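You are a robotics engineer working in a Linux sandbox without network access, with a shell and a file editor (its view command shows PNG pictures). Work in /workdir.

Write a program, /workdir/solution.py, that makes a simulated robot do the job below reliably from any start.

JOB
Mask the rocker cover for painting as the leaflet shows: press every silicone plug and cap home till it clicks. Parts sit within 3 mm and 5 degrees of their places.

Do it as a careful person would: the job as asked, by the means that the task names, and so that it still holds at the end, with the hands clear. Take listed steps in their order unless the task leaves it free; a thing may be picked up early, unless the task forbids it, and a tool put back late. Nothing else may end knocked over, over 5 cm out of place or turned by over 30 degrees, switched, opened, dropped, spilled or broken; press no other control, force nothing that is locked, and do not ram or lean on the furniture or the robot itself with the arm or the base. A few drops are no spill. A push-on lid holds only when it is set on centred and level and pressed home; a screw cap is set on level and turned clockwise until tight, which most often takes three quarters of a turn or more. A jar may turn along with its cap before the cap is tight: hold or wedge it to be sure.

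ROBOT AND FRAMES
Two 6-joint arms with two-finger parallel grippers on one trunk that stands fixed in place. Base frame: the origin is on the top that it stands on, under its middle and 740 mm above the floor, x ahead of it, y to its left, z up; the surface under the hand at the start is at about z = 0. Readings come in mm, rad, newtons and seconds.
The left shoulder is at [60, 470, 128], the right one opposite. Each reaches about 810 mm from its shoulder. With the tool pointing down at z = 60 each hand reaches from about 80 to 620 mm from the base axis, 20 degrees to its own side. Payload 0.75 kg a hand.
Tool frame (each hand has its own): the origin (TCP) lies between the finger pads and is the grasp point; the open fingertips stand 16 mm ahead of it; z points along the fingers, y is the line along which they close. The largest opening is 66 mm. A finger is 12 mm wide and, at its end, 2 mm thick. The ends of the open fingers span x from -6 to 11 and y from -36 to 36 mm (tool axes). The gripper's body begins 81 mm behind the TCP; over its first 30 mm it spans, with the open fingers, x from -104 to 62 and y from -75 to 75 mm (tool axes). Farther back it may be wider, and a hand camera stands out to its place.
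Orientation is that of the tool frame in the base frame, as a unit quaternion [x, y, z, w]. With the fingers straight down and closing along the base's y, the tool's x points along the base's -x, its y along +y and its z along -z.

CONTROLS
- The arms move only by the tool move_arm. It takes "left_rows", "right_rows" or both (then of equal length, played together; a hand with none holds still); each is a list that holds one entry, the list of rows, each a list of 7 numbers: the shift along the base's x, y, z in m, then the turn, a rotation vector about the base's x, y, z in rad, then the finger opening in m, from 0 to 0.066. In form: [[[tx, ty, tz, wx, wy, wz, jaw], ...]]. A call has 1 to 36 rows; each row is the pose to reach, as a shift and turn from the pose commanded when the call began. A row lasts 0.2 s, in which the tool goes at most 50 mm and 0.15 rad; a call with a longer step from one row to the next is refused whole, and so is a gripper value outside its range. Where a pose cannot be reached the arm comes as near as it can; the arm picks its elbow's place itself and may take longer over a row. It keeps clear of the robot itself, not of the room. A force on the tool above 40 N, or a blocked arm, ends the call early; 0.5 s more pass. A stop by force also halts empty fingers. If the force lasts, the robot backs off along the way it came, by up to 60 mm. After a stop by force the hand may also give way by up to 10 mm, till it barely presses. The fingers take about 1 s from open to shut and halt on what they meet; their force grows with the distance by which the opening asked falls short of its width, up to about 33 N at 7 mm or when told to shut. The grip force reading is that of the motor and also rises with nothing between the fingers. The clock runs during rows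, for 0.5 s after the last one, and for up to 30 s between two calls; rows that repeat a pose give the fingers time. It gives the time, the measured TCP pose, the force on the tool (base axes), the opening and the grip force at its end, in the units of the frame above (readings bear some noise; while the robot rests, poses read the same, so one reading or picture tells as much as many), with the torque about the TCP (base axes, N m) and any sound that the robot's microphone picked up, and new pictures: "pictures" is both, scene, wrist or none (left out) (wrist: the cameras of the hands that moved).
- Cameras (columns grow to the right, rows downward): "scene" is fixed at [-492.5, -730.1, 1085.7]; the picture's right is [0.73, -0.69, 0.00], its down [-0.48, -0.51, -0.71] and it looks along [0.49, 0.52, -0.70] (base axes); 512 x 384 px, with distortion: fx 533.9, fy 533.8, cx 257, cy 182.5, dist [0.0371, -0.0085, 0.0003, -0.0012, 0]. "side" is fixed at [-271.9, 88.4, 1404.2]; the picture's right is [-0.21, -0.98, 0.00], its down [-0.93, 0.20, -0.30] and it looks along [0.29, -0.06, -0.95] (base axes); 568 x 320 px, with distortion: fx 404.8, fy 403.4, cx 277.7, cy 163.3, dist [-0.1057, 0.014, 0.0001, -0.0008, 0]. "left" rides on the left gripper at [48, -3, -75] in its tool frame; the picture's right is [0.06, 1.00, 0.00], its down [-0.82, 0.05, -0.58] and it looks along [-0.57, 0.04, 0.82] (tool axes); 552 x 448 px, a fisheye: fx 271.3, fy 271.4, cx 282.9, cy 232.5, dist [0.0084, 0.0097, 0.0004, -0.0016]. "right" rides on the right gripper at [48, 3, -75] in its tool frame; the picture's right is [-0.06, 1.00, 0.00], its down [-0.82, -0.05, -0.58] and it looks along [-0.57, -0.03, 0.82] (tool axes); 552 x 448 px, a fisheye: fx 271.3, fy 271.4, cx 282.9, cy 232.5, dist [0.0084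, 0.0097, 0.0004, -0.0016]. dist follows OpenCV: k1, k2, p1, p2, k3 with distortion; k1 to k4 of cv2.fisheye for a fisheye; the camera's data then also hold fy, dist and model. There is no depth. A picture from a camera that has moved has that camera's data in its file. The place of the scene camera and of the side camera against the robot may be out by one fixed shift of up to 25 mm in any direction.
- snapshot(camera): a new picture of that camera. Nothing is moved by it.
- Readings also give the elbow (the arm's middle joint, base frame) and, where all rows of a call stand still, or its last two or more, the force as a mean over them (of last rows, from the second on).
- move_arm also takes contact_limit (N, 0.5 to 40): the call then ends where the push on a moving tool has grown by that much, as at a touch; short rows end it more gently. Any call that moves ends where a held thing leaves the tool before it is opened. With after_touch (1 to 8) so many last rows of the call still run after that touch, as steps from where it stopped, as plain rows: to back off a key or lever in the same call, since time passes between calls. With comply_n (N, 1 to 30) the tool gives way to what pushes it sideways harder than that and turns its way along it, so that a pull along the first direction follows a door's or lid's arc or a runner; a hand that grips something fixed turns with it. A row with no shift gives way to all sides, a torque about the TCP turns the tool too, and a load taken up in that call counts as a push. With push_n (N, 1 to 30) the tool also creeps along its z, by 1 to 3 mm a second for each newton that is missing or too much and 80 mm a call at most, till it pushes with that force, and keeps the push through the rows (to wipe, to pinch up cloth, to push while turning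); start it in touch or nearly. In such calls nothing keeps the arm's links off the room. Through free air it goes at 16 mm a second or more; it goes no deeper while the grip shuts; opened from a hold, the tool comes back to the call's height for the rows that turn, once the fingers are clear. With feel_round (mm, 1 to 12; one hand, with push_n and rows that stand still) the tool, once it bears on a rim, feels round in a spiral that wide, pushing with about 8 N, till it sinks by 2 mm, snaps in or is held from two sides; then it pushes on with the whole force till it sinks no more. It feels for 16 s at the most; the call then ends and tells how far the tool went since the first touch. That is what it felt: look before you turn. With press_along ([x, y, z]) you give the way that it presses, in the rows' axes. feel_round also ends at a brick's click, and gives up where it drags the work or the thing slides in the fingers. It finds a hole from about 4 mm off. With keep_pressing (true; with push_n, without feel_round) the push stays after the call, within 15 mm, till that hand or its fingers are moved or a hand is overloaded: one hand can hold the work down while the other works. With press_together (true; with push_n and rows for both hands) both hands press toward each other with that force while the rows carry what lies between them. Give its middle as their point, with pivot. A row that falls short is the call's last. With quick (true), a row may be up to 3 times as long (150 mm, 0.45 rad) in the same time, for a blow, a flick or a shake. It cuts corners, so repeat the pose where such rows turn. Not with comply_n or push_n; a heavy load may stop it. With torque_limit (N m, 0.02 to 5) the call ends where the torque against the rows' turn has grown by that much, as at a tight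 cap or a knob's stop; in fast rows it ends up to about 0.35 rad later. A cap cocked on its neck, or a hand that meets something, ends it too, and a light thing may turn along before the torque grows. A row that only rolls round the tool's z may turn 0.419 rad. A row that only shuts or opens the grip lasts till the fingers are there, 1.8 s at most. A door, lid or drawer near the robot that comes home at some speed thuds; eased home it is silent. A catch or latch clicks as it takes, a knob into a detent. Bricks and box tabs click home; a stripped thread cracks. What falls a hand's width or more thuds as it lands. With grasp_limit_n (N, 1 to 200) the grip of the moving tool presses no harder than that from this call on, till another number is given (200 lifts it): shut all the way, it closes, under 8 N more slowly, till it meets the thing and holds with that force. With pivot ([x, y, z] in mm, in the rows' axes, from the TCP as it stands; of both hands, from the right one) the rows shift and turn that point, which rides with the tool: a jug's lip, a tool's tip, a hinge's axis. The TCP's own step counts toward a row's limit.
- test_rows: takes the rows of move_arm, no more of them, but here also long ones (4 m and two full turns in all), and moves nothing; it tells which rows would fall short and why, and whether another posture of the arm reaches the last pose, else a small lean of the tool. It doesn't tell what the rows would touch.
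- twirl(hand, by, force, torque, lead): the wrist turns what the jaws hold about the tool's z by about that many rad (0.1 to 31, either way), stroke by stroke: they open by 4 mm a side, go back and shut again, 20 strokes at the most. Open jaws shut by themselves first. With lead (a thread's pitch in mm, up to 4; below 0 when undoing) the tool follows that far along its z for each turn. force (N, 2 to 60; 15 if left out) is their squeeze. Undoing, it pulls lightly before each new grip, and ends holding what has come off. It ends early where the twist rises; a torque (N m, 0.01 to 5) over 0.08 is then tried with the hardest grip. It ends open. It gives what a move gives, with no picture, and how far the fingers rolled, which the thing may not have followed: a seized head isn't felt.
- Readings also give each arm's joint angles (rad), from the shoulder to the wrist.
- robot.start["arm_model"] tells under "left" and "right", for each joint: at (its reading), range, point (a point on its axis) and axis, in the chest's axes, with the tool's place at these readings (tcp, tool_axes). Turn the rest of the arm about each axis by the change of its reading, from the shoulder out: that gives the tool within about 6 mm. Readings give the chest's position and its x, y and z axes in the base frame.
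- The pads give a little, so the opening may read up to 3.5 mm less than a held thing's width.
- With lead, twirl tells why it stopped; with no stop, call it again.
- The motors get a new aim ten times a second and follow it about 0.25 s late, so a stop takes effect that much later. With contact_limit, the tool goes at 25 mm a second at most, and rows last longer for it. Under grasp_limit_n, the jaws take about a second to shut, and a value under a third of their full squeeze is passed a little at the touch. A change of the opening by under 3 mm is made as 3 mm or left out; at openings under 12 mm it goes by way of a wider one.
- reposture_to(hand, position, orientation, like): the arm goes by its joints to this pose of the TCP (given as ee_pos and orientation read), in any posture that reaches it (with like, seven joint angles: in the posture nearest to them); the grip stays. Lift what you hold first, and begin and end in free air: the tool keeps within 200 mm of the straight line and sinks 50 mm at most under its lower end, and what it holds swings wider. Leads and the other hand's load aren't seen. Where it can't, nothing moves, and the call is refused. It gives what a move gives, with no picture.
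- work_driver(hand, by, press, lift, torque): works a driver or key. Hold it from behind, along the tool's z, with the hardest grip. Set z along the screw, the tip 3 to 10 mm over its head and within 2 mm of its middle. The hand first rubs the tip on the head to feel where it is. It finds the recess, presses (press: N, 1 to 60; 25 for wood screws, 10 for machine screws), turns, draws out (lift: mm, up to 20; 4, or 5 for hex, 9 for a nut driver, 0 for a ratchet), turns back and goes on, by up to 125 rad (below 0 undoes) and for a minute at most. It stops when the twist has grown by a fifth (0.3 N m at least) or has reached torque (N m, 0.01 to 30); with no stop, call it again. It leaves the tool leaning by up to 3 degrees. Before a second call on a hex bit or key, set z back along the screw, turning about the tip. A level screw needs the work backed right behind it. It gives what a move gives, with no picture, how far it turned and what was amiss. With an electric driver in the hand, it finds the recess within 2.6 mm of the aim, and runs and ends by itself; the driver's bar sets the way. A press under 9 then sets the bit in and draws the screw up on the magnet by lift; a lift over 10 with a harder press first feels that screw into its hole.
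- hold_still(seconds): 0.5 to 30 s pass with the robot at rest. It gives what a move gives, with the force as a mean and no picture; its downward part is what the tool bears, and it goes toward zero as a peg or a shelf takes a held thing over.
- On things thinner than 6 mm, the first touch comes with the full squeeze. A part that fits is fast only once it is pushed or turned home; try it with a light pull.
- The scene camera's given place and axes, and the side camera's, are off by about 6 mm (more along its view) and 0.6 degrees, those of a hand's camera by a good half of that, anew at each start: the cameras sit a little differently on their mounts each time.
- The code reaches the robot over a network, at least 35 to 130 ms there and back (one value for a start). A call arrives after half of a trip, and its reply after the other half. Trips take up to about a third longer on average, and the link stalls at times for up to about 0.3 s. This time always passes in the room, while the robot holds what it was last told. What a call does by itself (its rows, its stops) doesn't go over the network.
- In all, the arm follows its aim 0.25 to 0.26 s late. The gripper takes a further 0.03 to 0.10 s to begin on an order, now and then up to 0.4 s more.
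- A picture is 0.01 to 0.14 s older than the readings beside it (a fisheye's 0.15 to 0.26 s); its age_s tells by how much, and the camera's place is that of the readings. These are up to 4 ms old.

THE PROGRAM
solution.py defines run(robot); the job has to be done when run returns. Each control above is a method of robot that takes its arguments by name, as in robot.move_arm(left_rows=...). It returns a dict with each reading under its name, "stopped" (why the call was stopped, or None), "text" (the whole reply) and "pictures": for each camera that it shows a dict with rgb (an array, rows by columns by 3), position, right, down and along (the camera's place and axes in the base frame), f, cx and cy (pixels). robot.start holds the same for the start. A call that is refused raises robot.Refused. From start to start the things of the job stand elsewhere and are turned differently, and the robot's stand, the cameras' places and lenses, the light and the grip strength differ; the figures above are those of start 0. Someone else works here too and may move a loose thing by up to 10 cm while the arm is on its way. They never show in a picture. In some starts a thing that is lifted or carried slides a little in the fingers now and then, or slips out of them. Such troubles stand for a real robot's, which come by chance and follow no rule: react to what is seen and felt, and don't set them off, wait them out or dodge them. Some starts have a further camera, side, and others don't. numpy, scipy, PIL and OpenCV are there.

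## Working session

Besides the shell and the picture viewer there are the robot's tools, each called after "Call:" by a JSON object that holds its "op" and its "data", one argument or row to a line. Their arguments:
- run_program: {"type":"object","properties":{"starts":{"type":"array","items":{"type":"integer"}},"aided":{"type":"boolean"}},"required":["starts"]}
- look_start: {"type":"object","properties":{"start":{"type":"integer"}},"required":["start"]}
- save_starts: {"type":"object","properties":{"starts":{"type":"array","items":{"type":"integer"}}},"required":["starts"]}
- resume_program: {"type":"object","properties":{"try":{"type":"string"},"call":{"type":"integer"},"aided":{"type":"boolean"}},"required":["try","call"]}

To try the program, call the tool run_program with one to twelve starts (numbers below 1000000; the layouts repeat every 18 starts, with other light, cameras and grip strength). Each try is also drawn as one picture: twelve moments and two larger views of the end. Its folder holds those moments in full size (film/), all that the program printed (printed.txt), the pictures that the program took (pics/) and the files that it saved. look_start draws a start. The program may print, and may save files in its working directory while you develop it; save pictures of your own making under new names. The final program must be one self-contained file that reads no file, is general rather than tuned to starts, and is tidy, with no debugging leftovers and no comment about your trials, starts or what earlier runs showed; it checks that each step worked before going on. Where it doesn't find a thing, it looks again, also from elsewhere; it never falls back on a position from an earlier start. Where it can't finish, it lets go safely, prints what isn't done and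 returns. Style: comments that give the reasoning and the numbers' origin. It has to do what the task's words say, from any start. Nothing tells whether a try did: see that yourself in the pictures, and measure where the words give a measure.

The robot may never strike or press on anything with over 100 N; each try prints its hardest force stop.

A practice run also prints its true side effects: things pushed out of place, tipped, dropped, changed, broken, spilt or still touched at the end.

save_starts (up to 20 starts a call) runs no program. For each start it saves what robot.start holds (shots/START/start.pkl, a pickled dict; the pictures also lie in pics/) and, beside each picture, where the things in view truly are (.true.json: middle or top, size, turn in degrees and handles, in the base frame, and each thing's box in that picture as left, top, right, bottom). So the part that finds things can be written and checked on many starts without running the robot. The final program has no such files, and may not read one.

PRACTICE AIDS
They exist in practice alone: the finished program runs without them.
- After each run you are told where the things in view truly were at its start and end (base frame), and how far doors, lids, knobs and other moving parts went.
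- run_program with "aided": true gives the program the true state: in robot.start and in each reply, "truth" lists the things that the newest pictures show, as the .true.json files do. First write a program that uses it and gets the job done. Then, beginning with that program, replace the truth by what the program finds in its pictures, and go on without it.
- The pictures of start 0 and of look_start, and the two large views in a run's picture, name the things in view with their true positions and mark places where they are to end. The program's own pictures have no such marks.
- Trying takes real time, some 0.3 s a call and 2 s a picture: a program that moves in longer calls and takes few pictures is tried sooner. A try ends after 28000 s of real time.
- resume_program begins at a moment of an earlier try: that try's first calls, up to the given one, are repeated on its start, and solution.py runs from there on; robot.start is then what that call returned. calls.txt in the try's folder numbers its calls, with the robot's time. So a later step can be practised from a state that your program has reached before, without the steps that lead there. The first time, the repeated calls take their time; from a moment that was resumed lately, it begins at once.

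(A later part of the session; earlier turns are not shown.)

View /workdir/v/a.png

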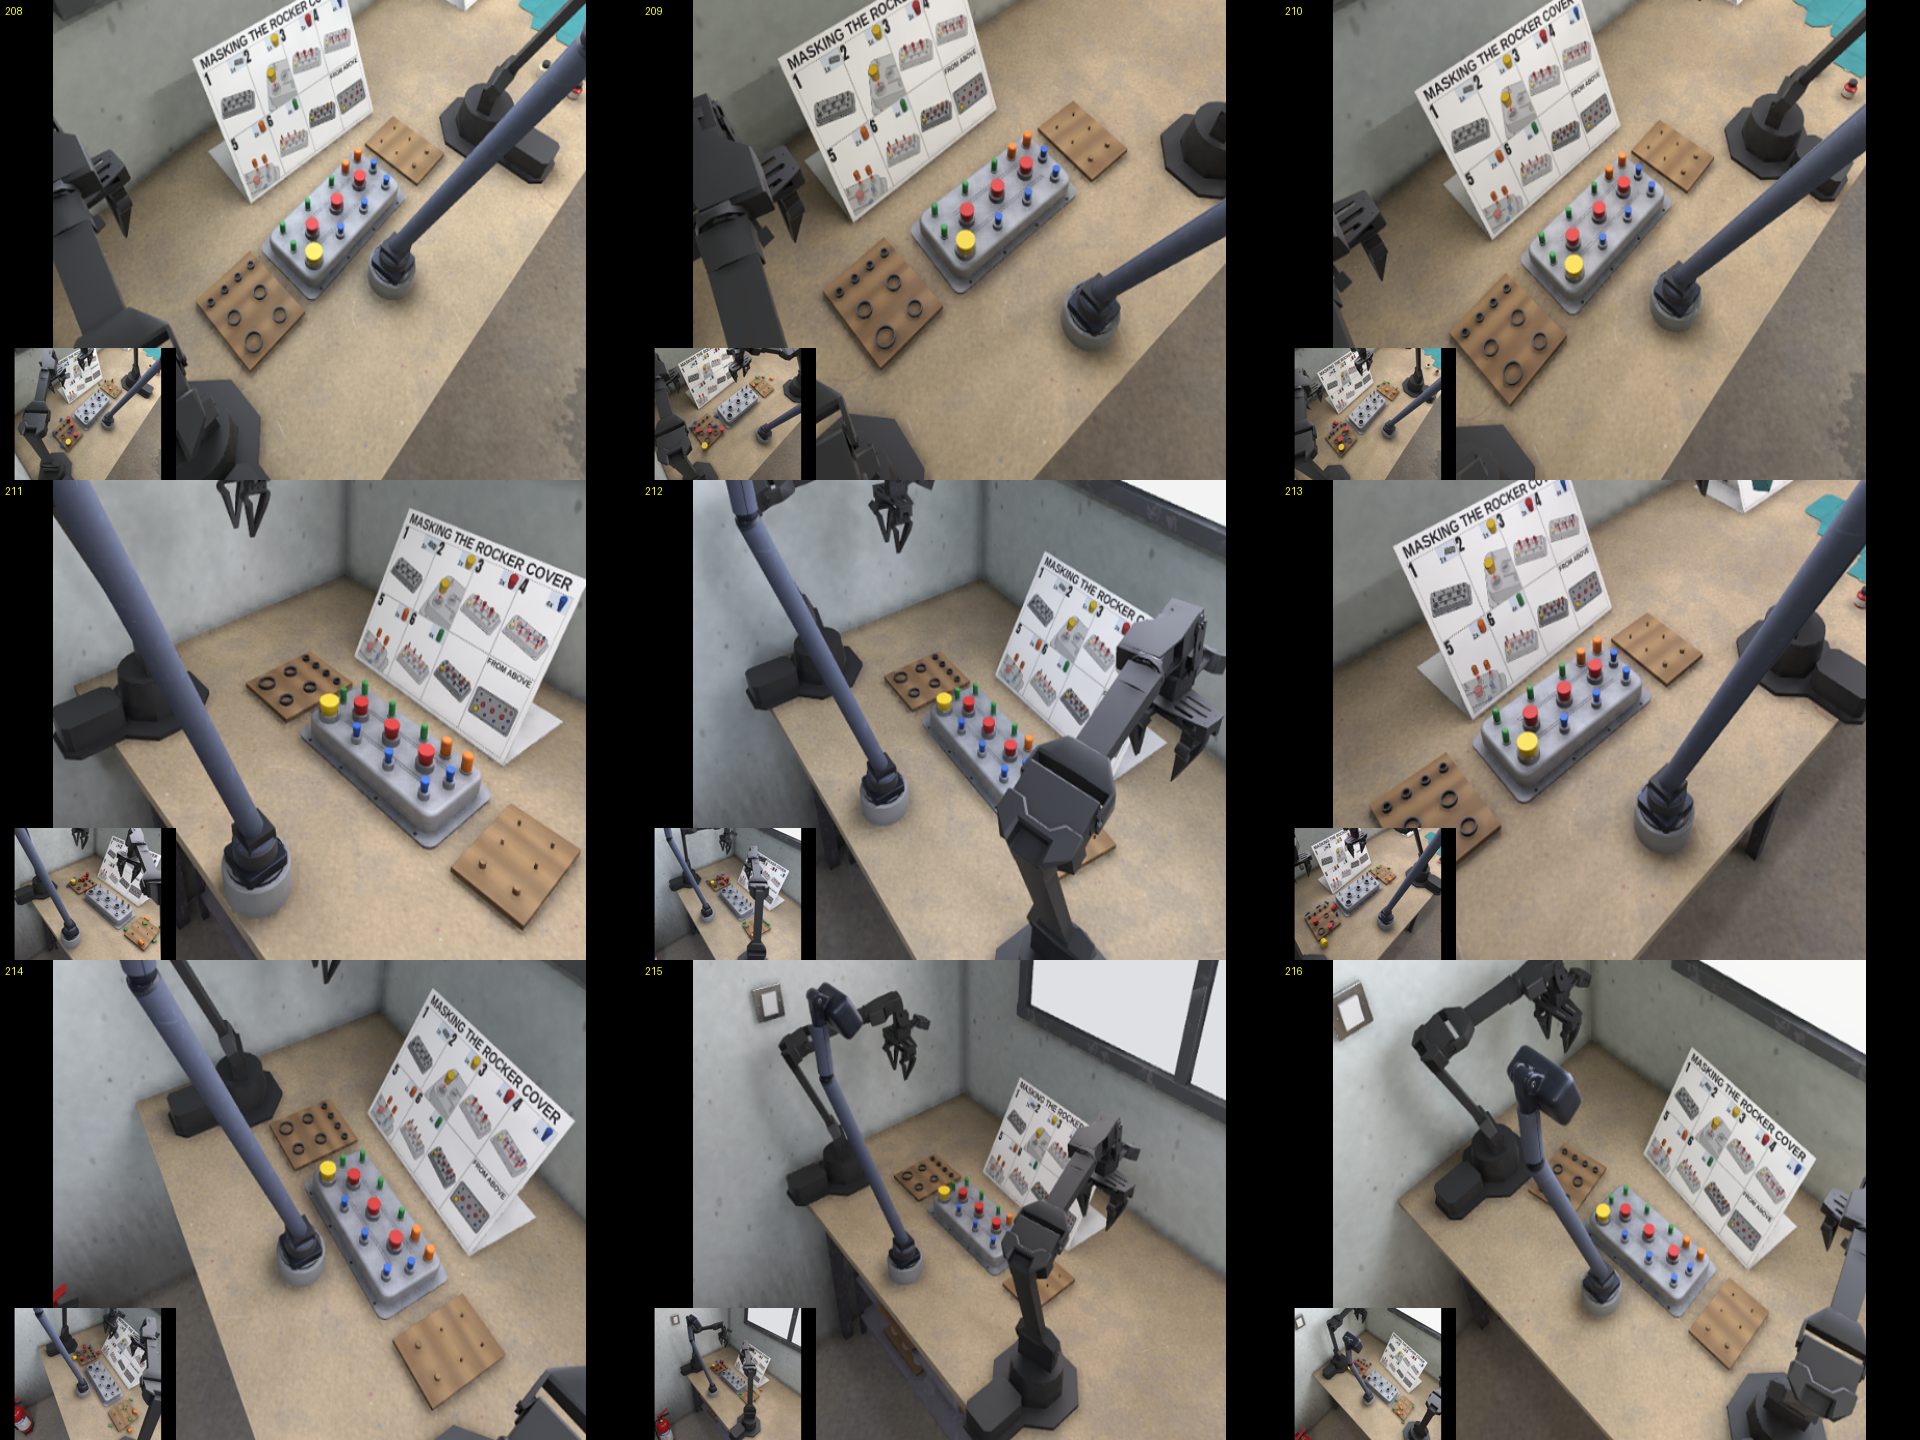

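View /workdir/v/b.png

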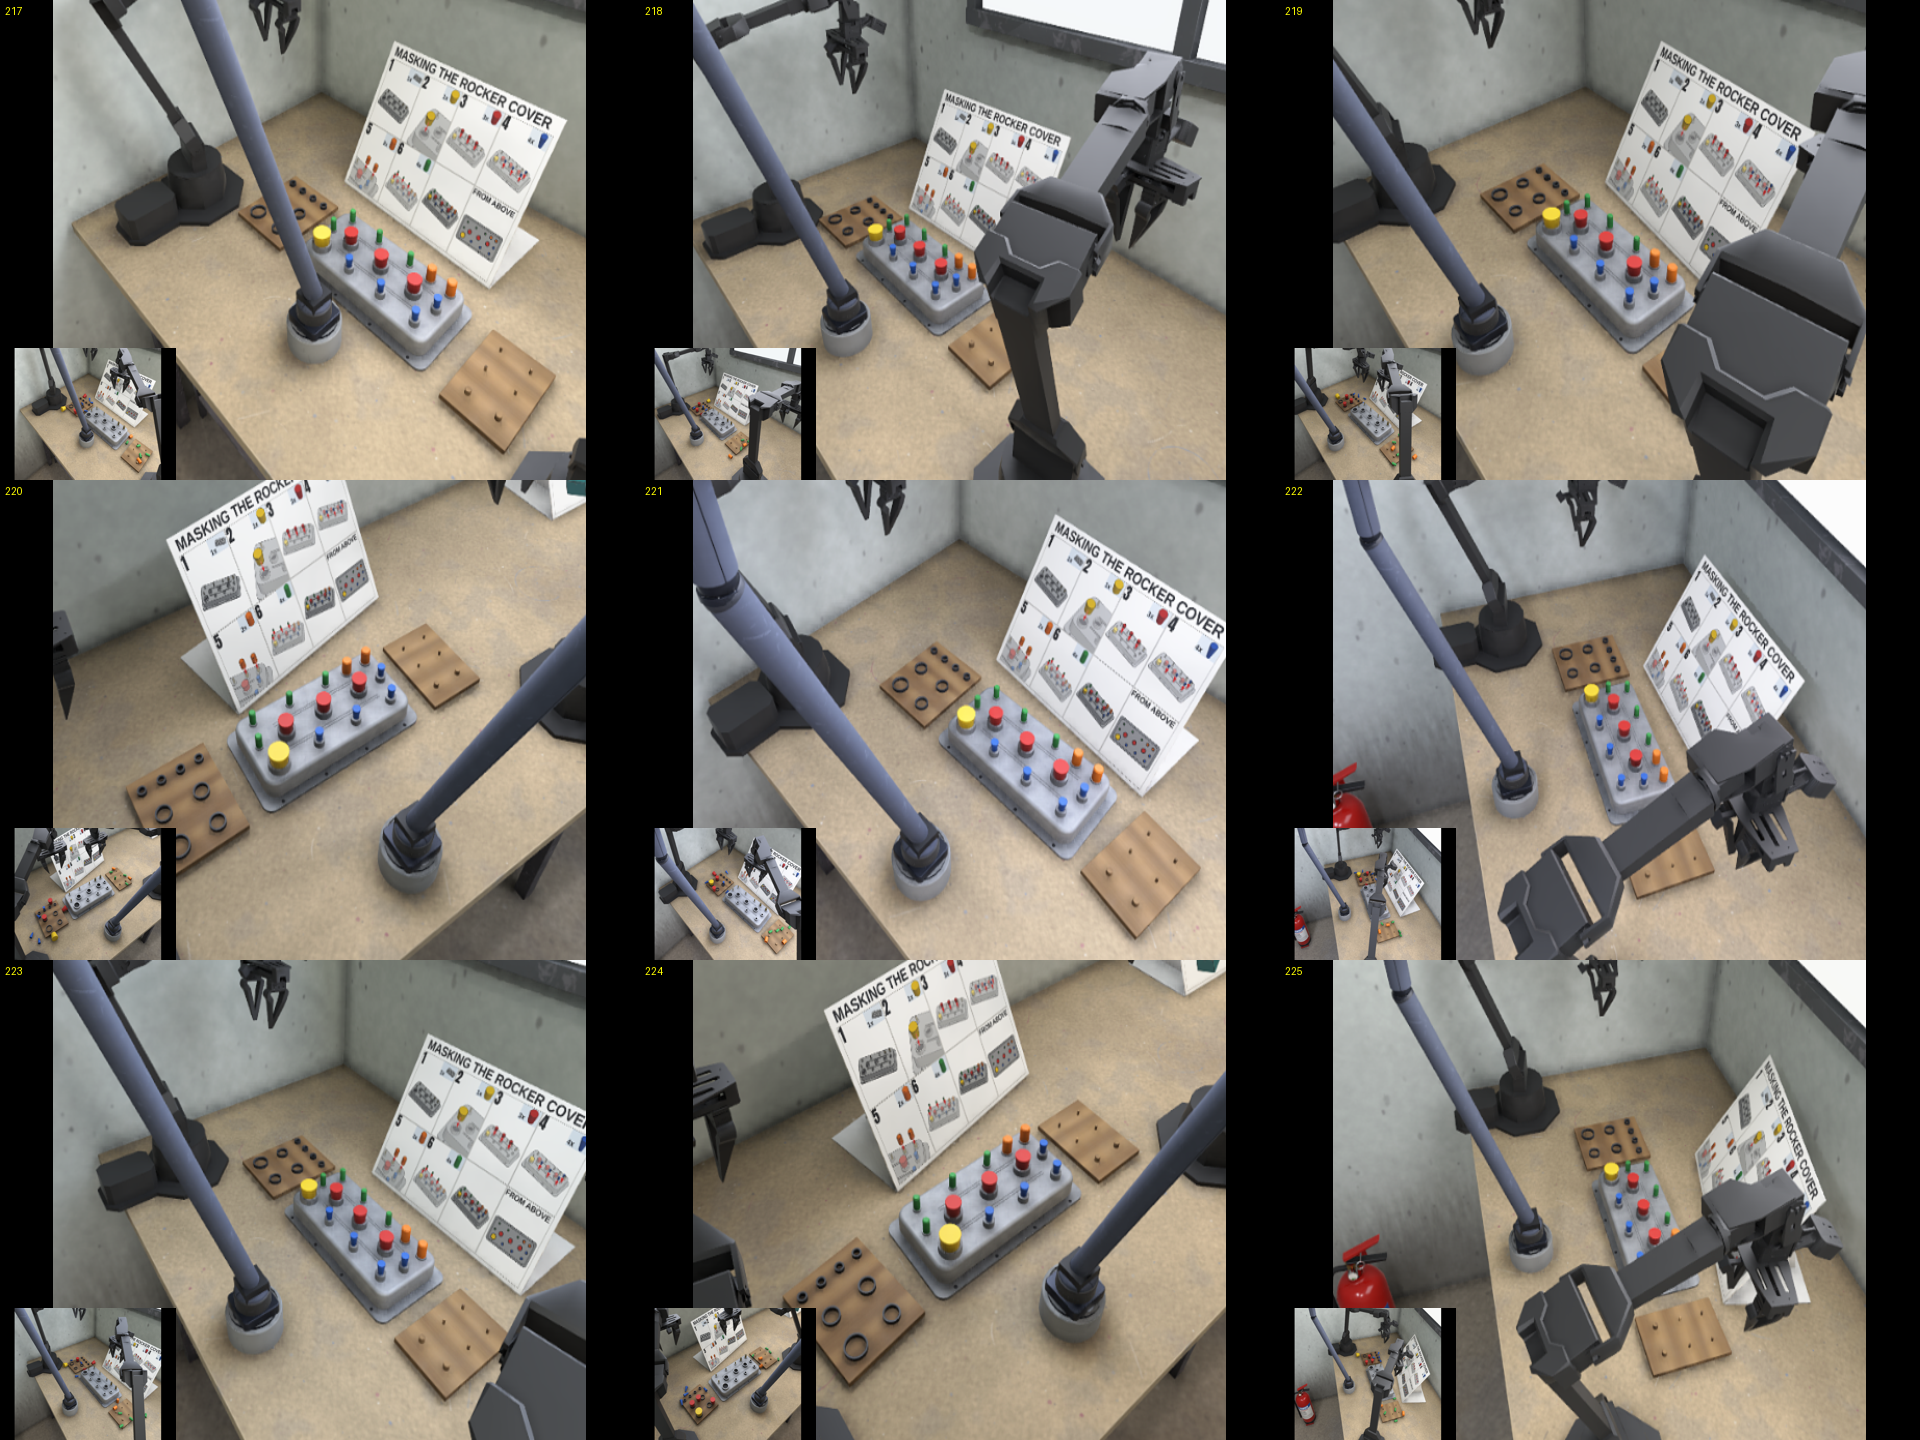

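```bash
cd /workdir && md5sum solution.py final.py && python -m py_compile solution.py && wc -l solution.py && grep -nE "open\(|pickle|truth|imwrite|np\.load|LOG" solution.py | head
```

```text
c5ff20831f72acf466e30d28f9cf228f  solution.py
c5ff20831f72acf466e30d28f9cf228f  final.py
2319 solution.py
```

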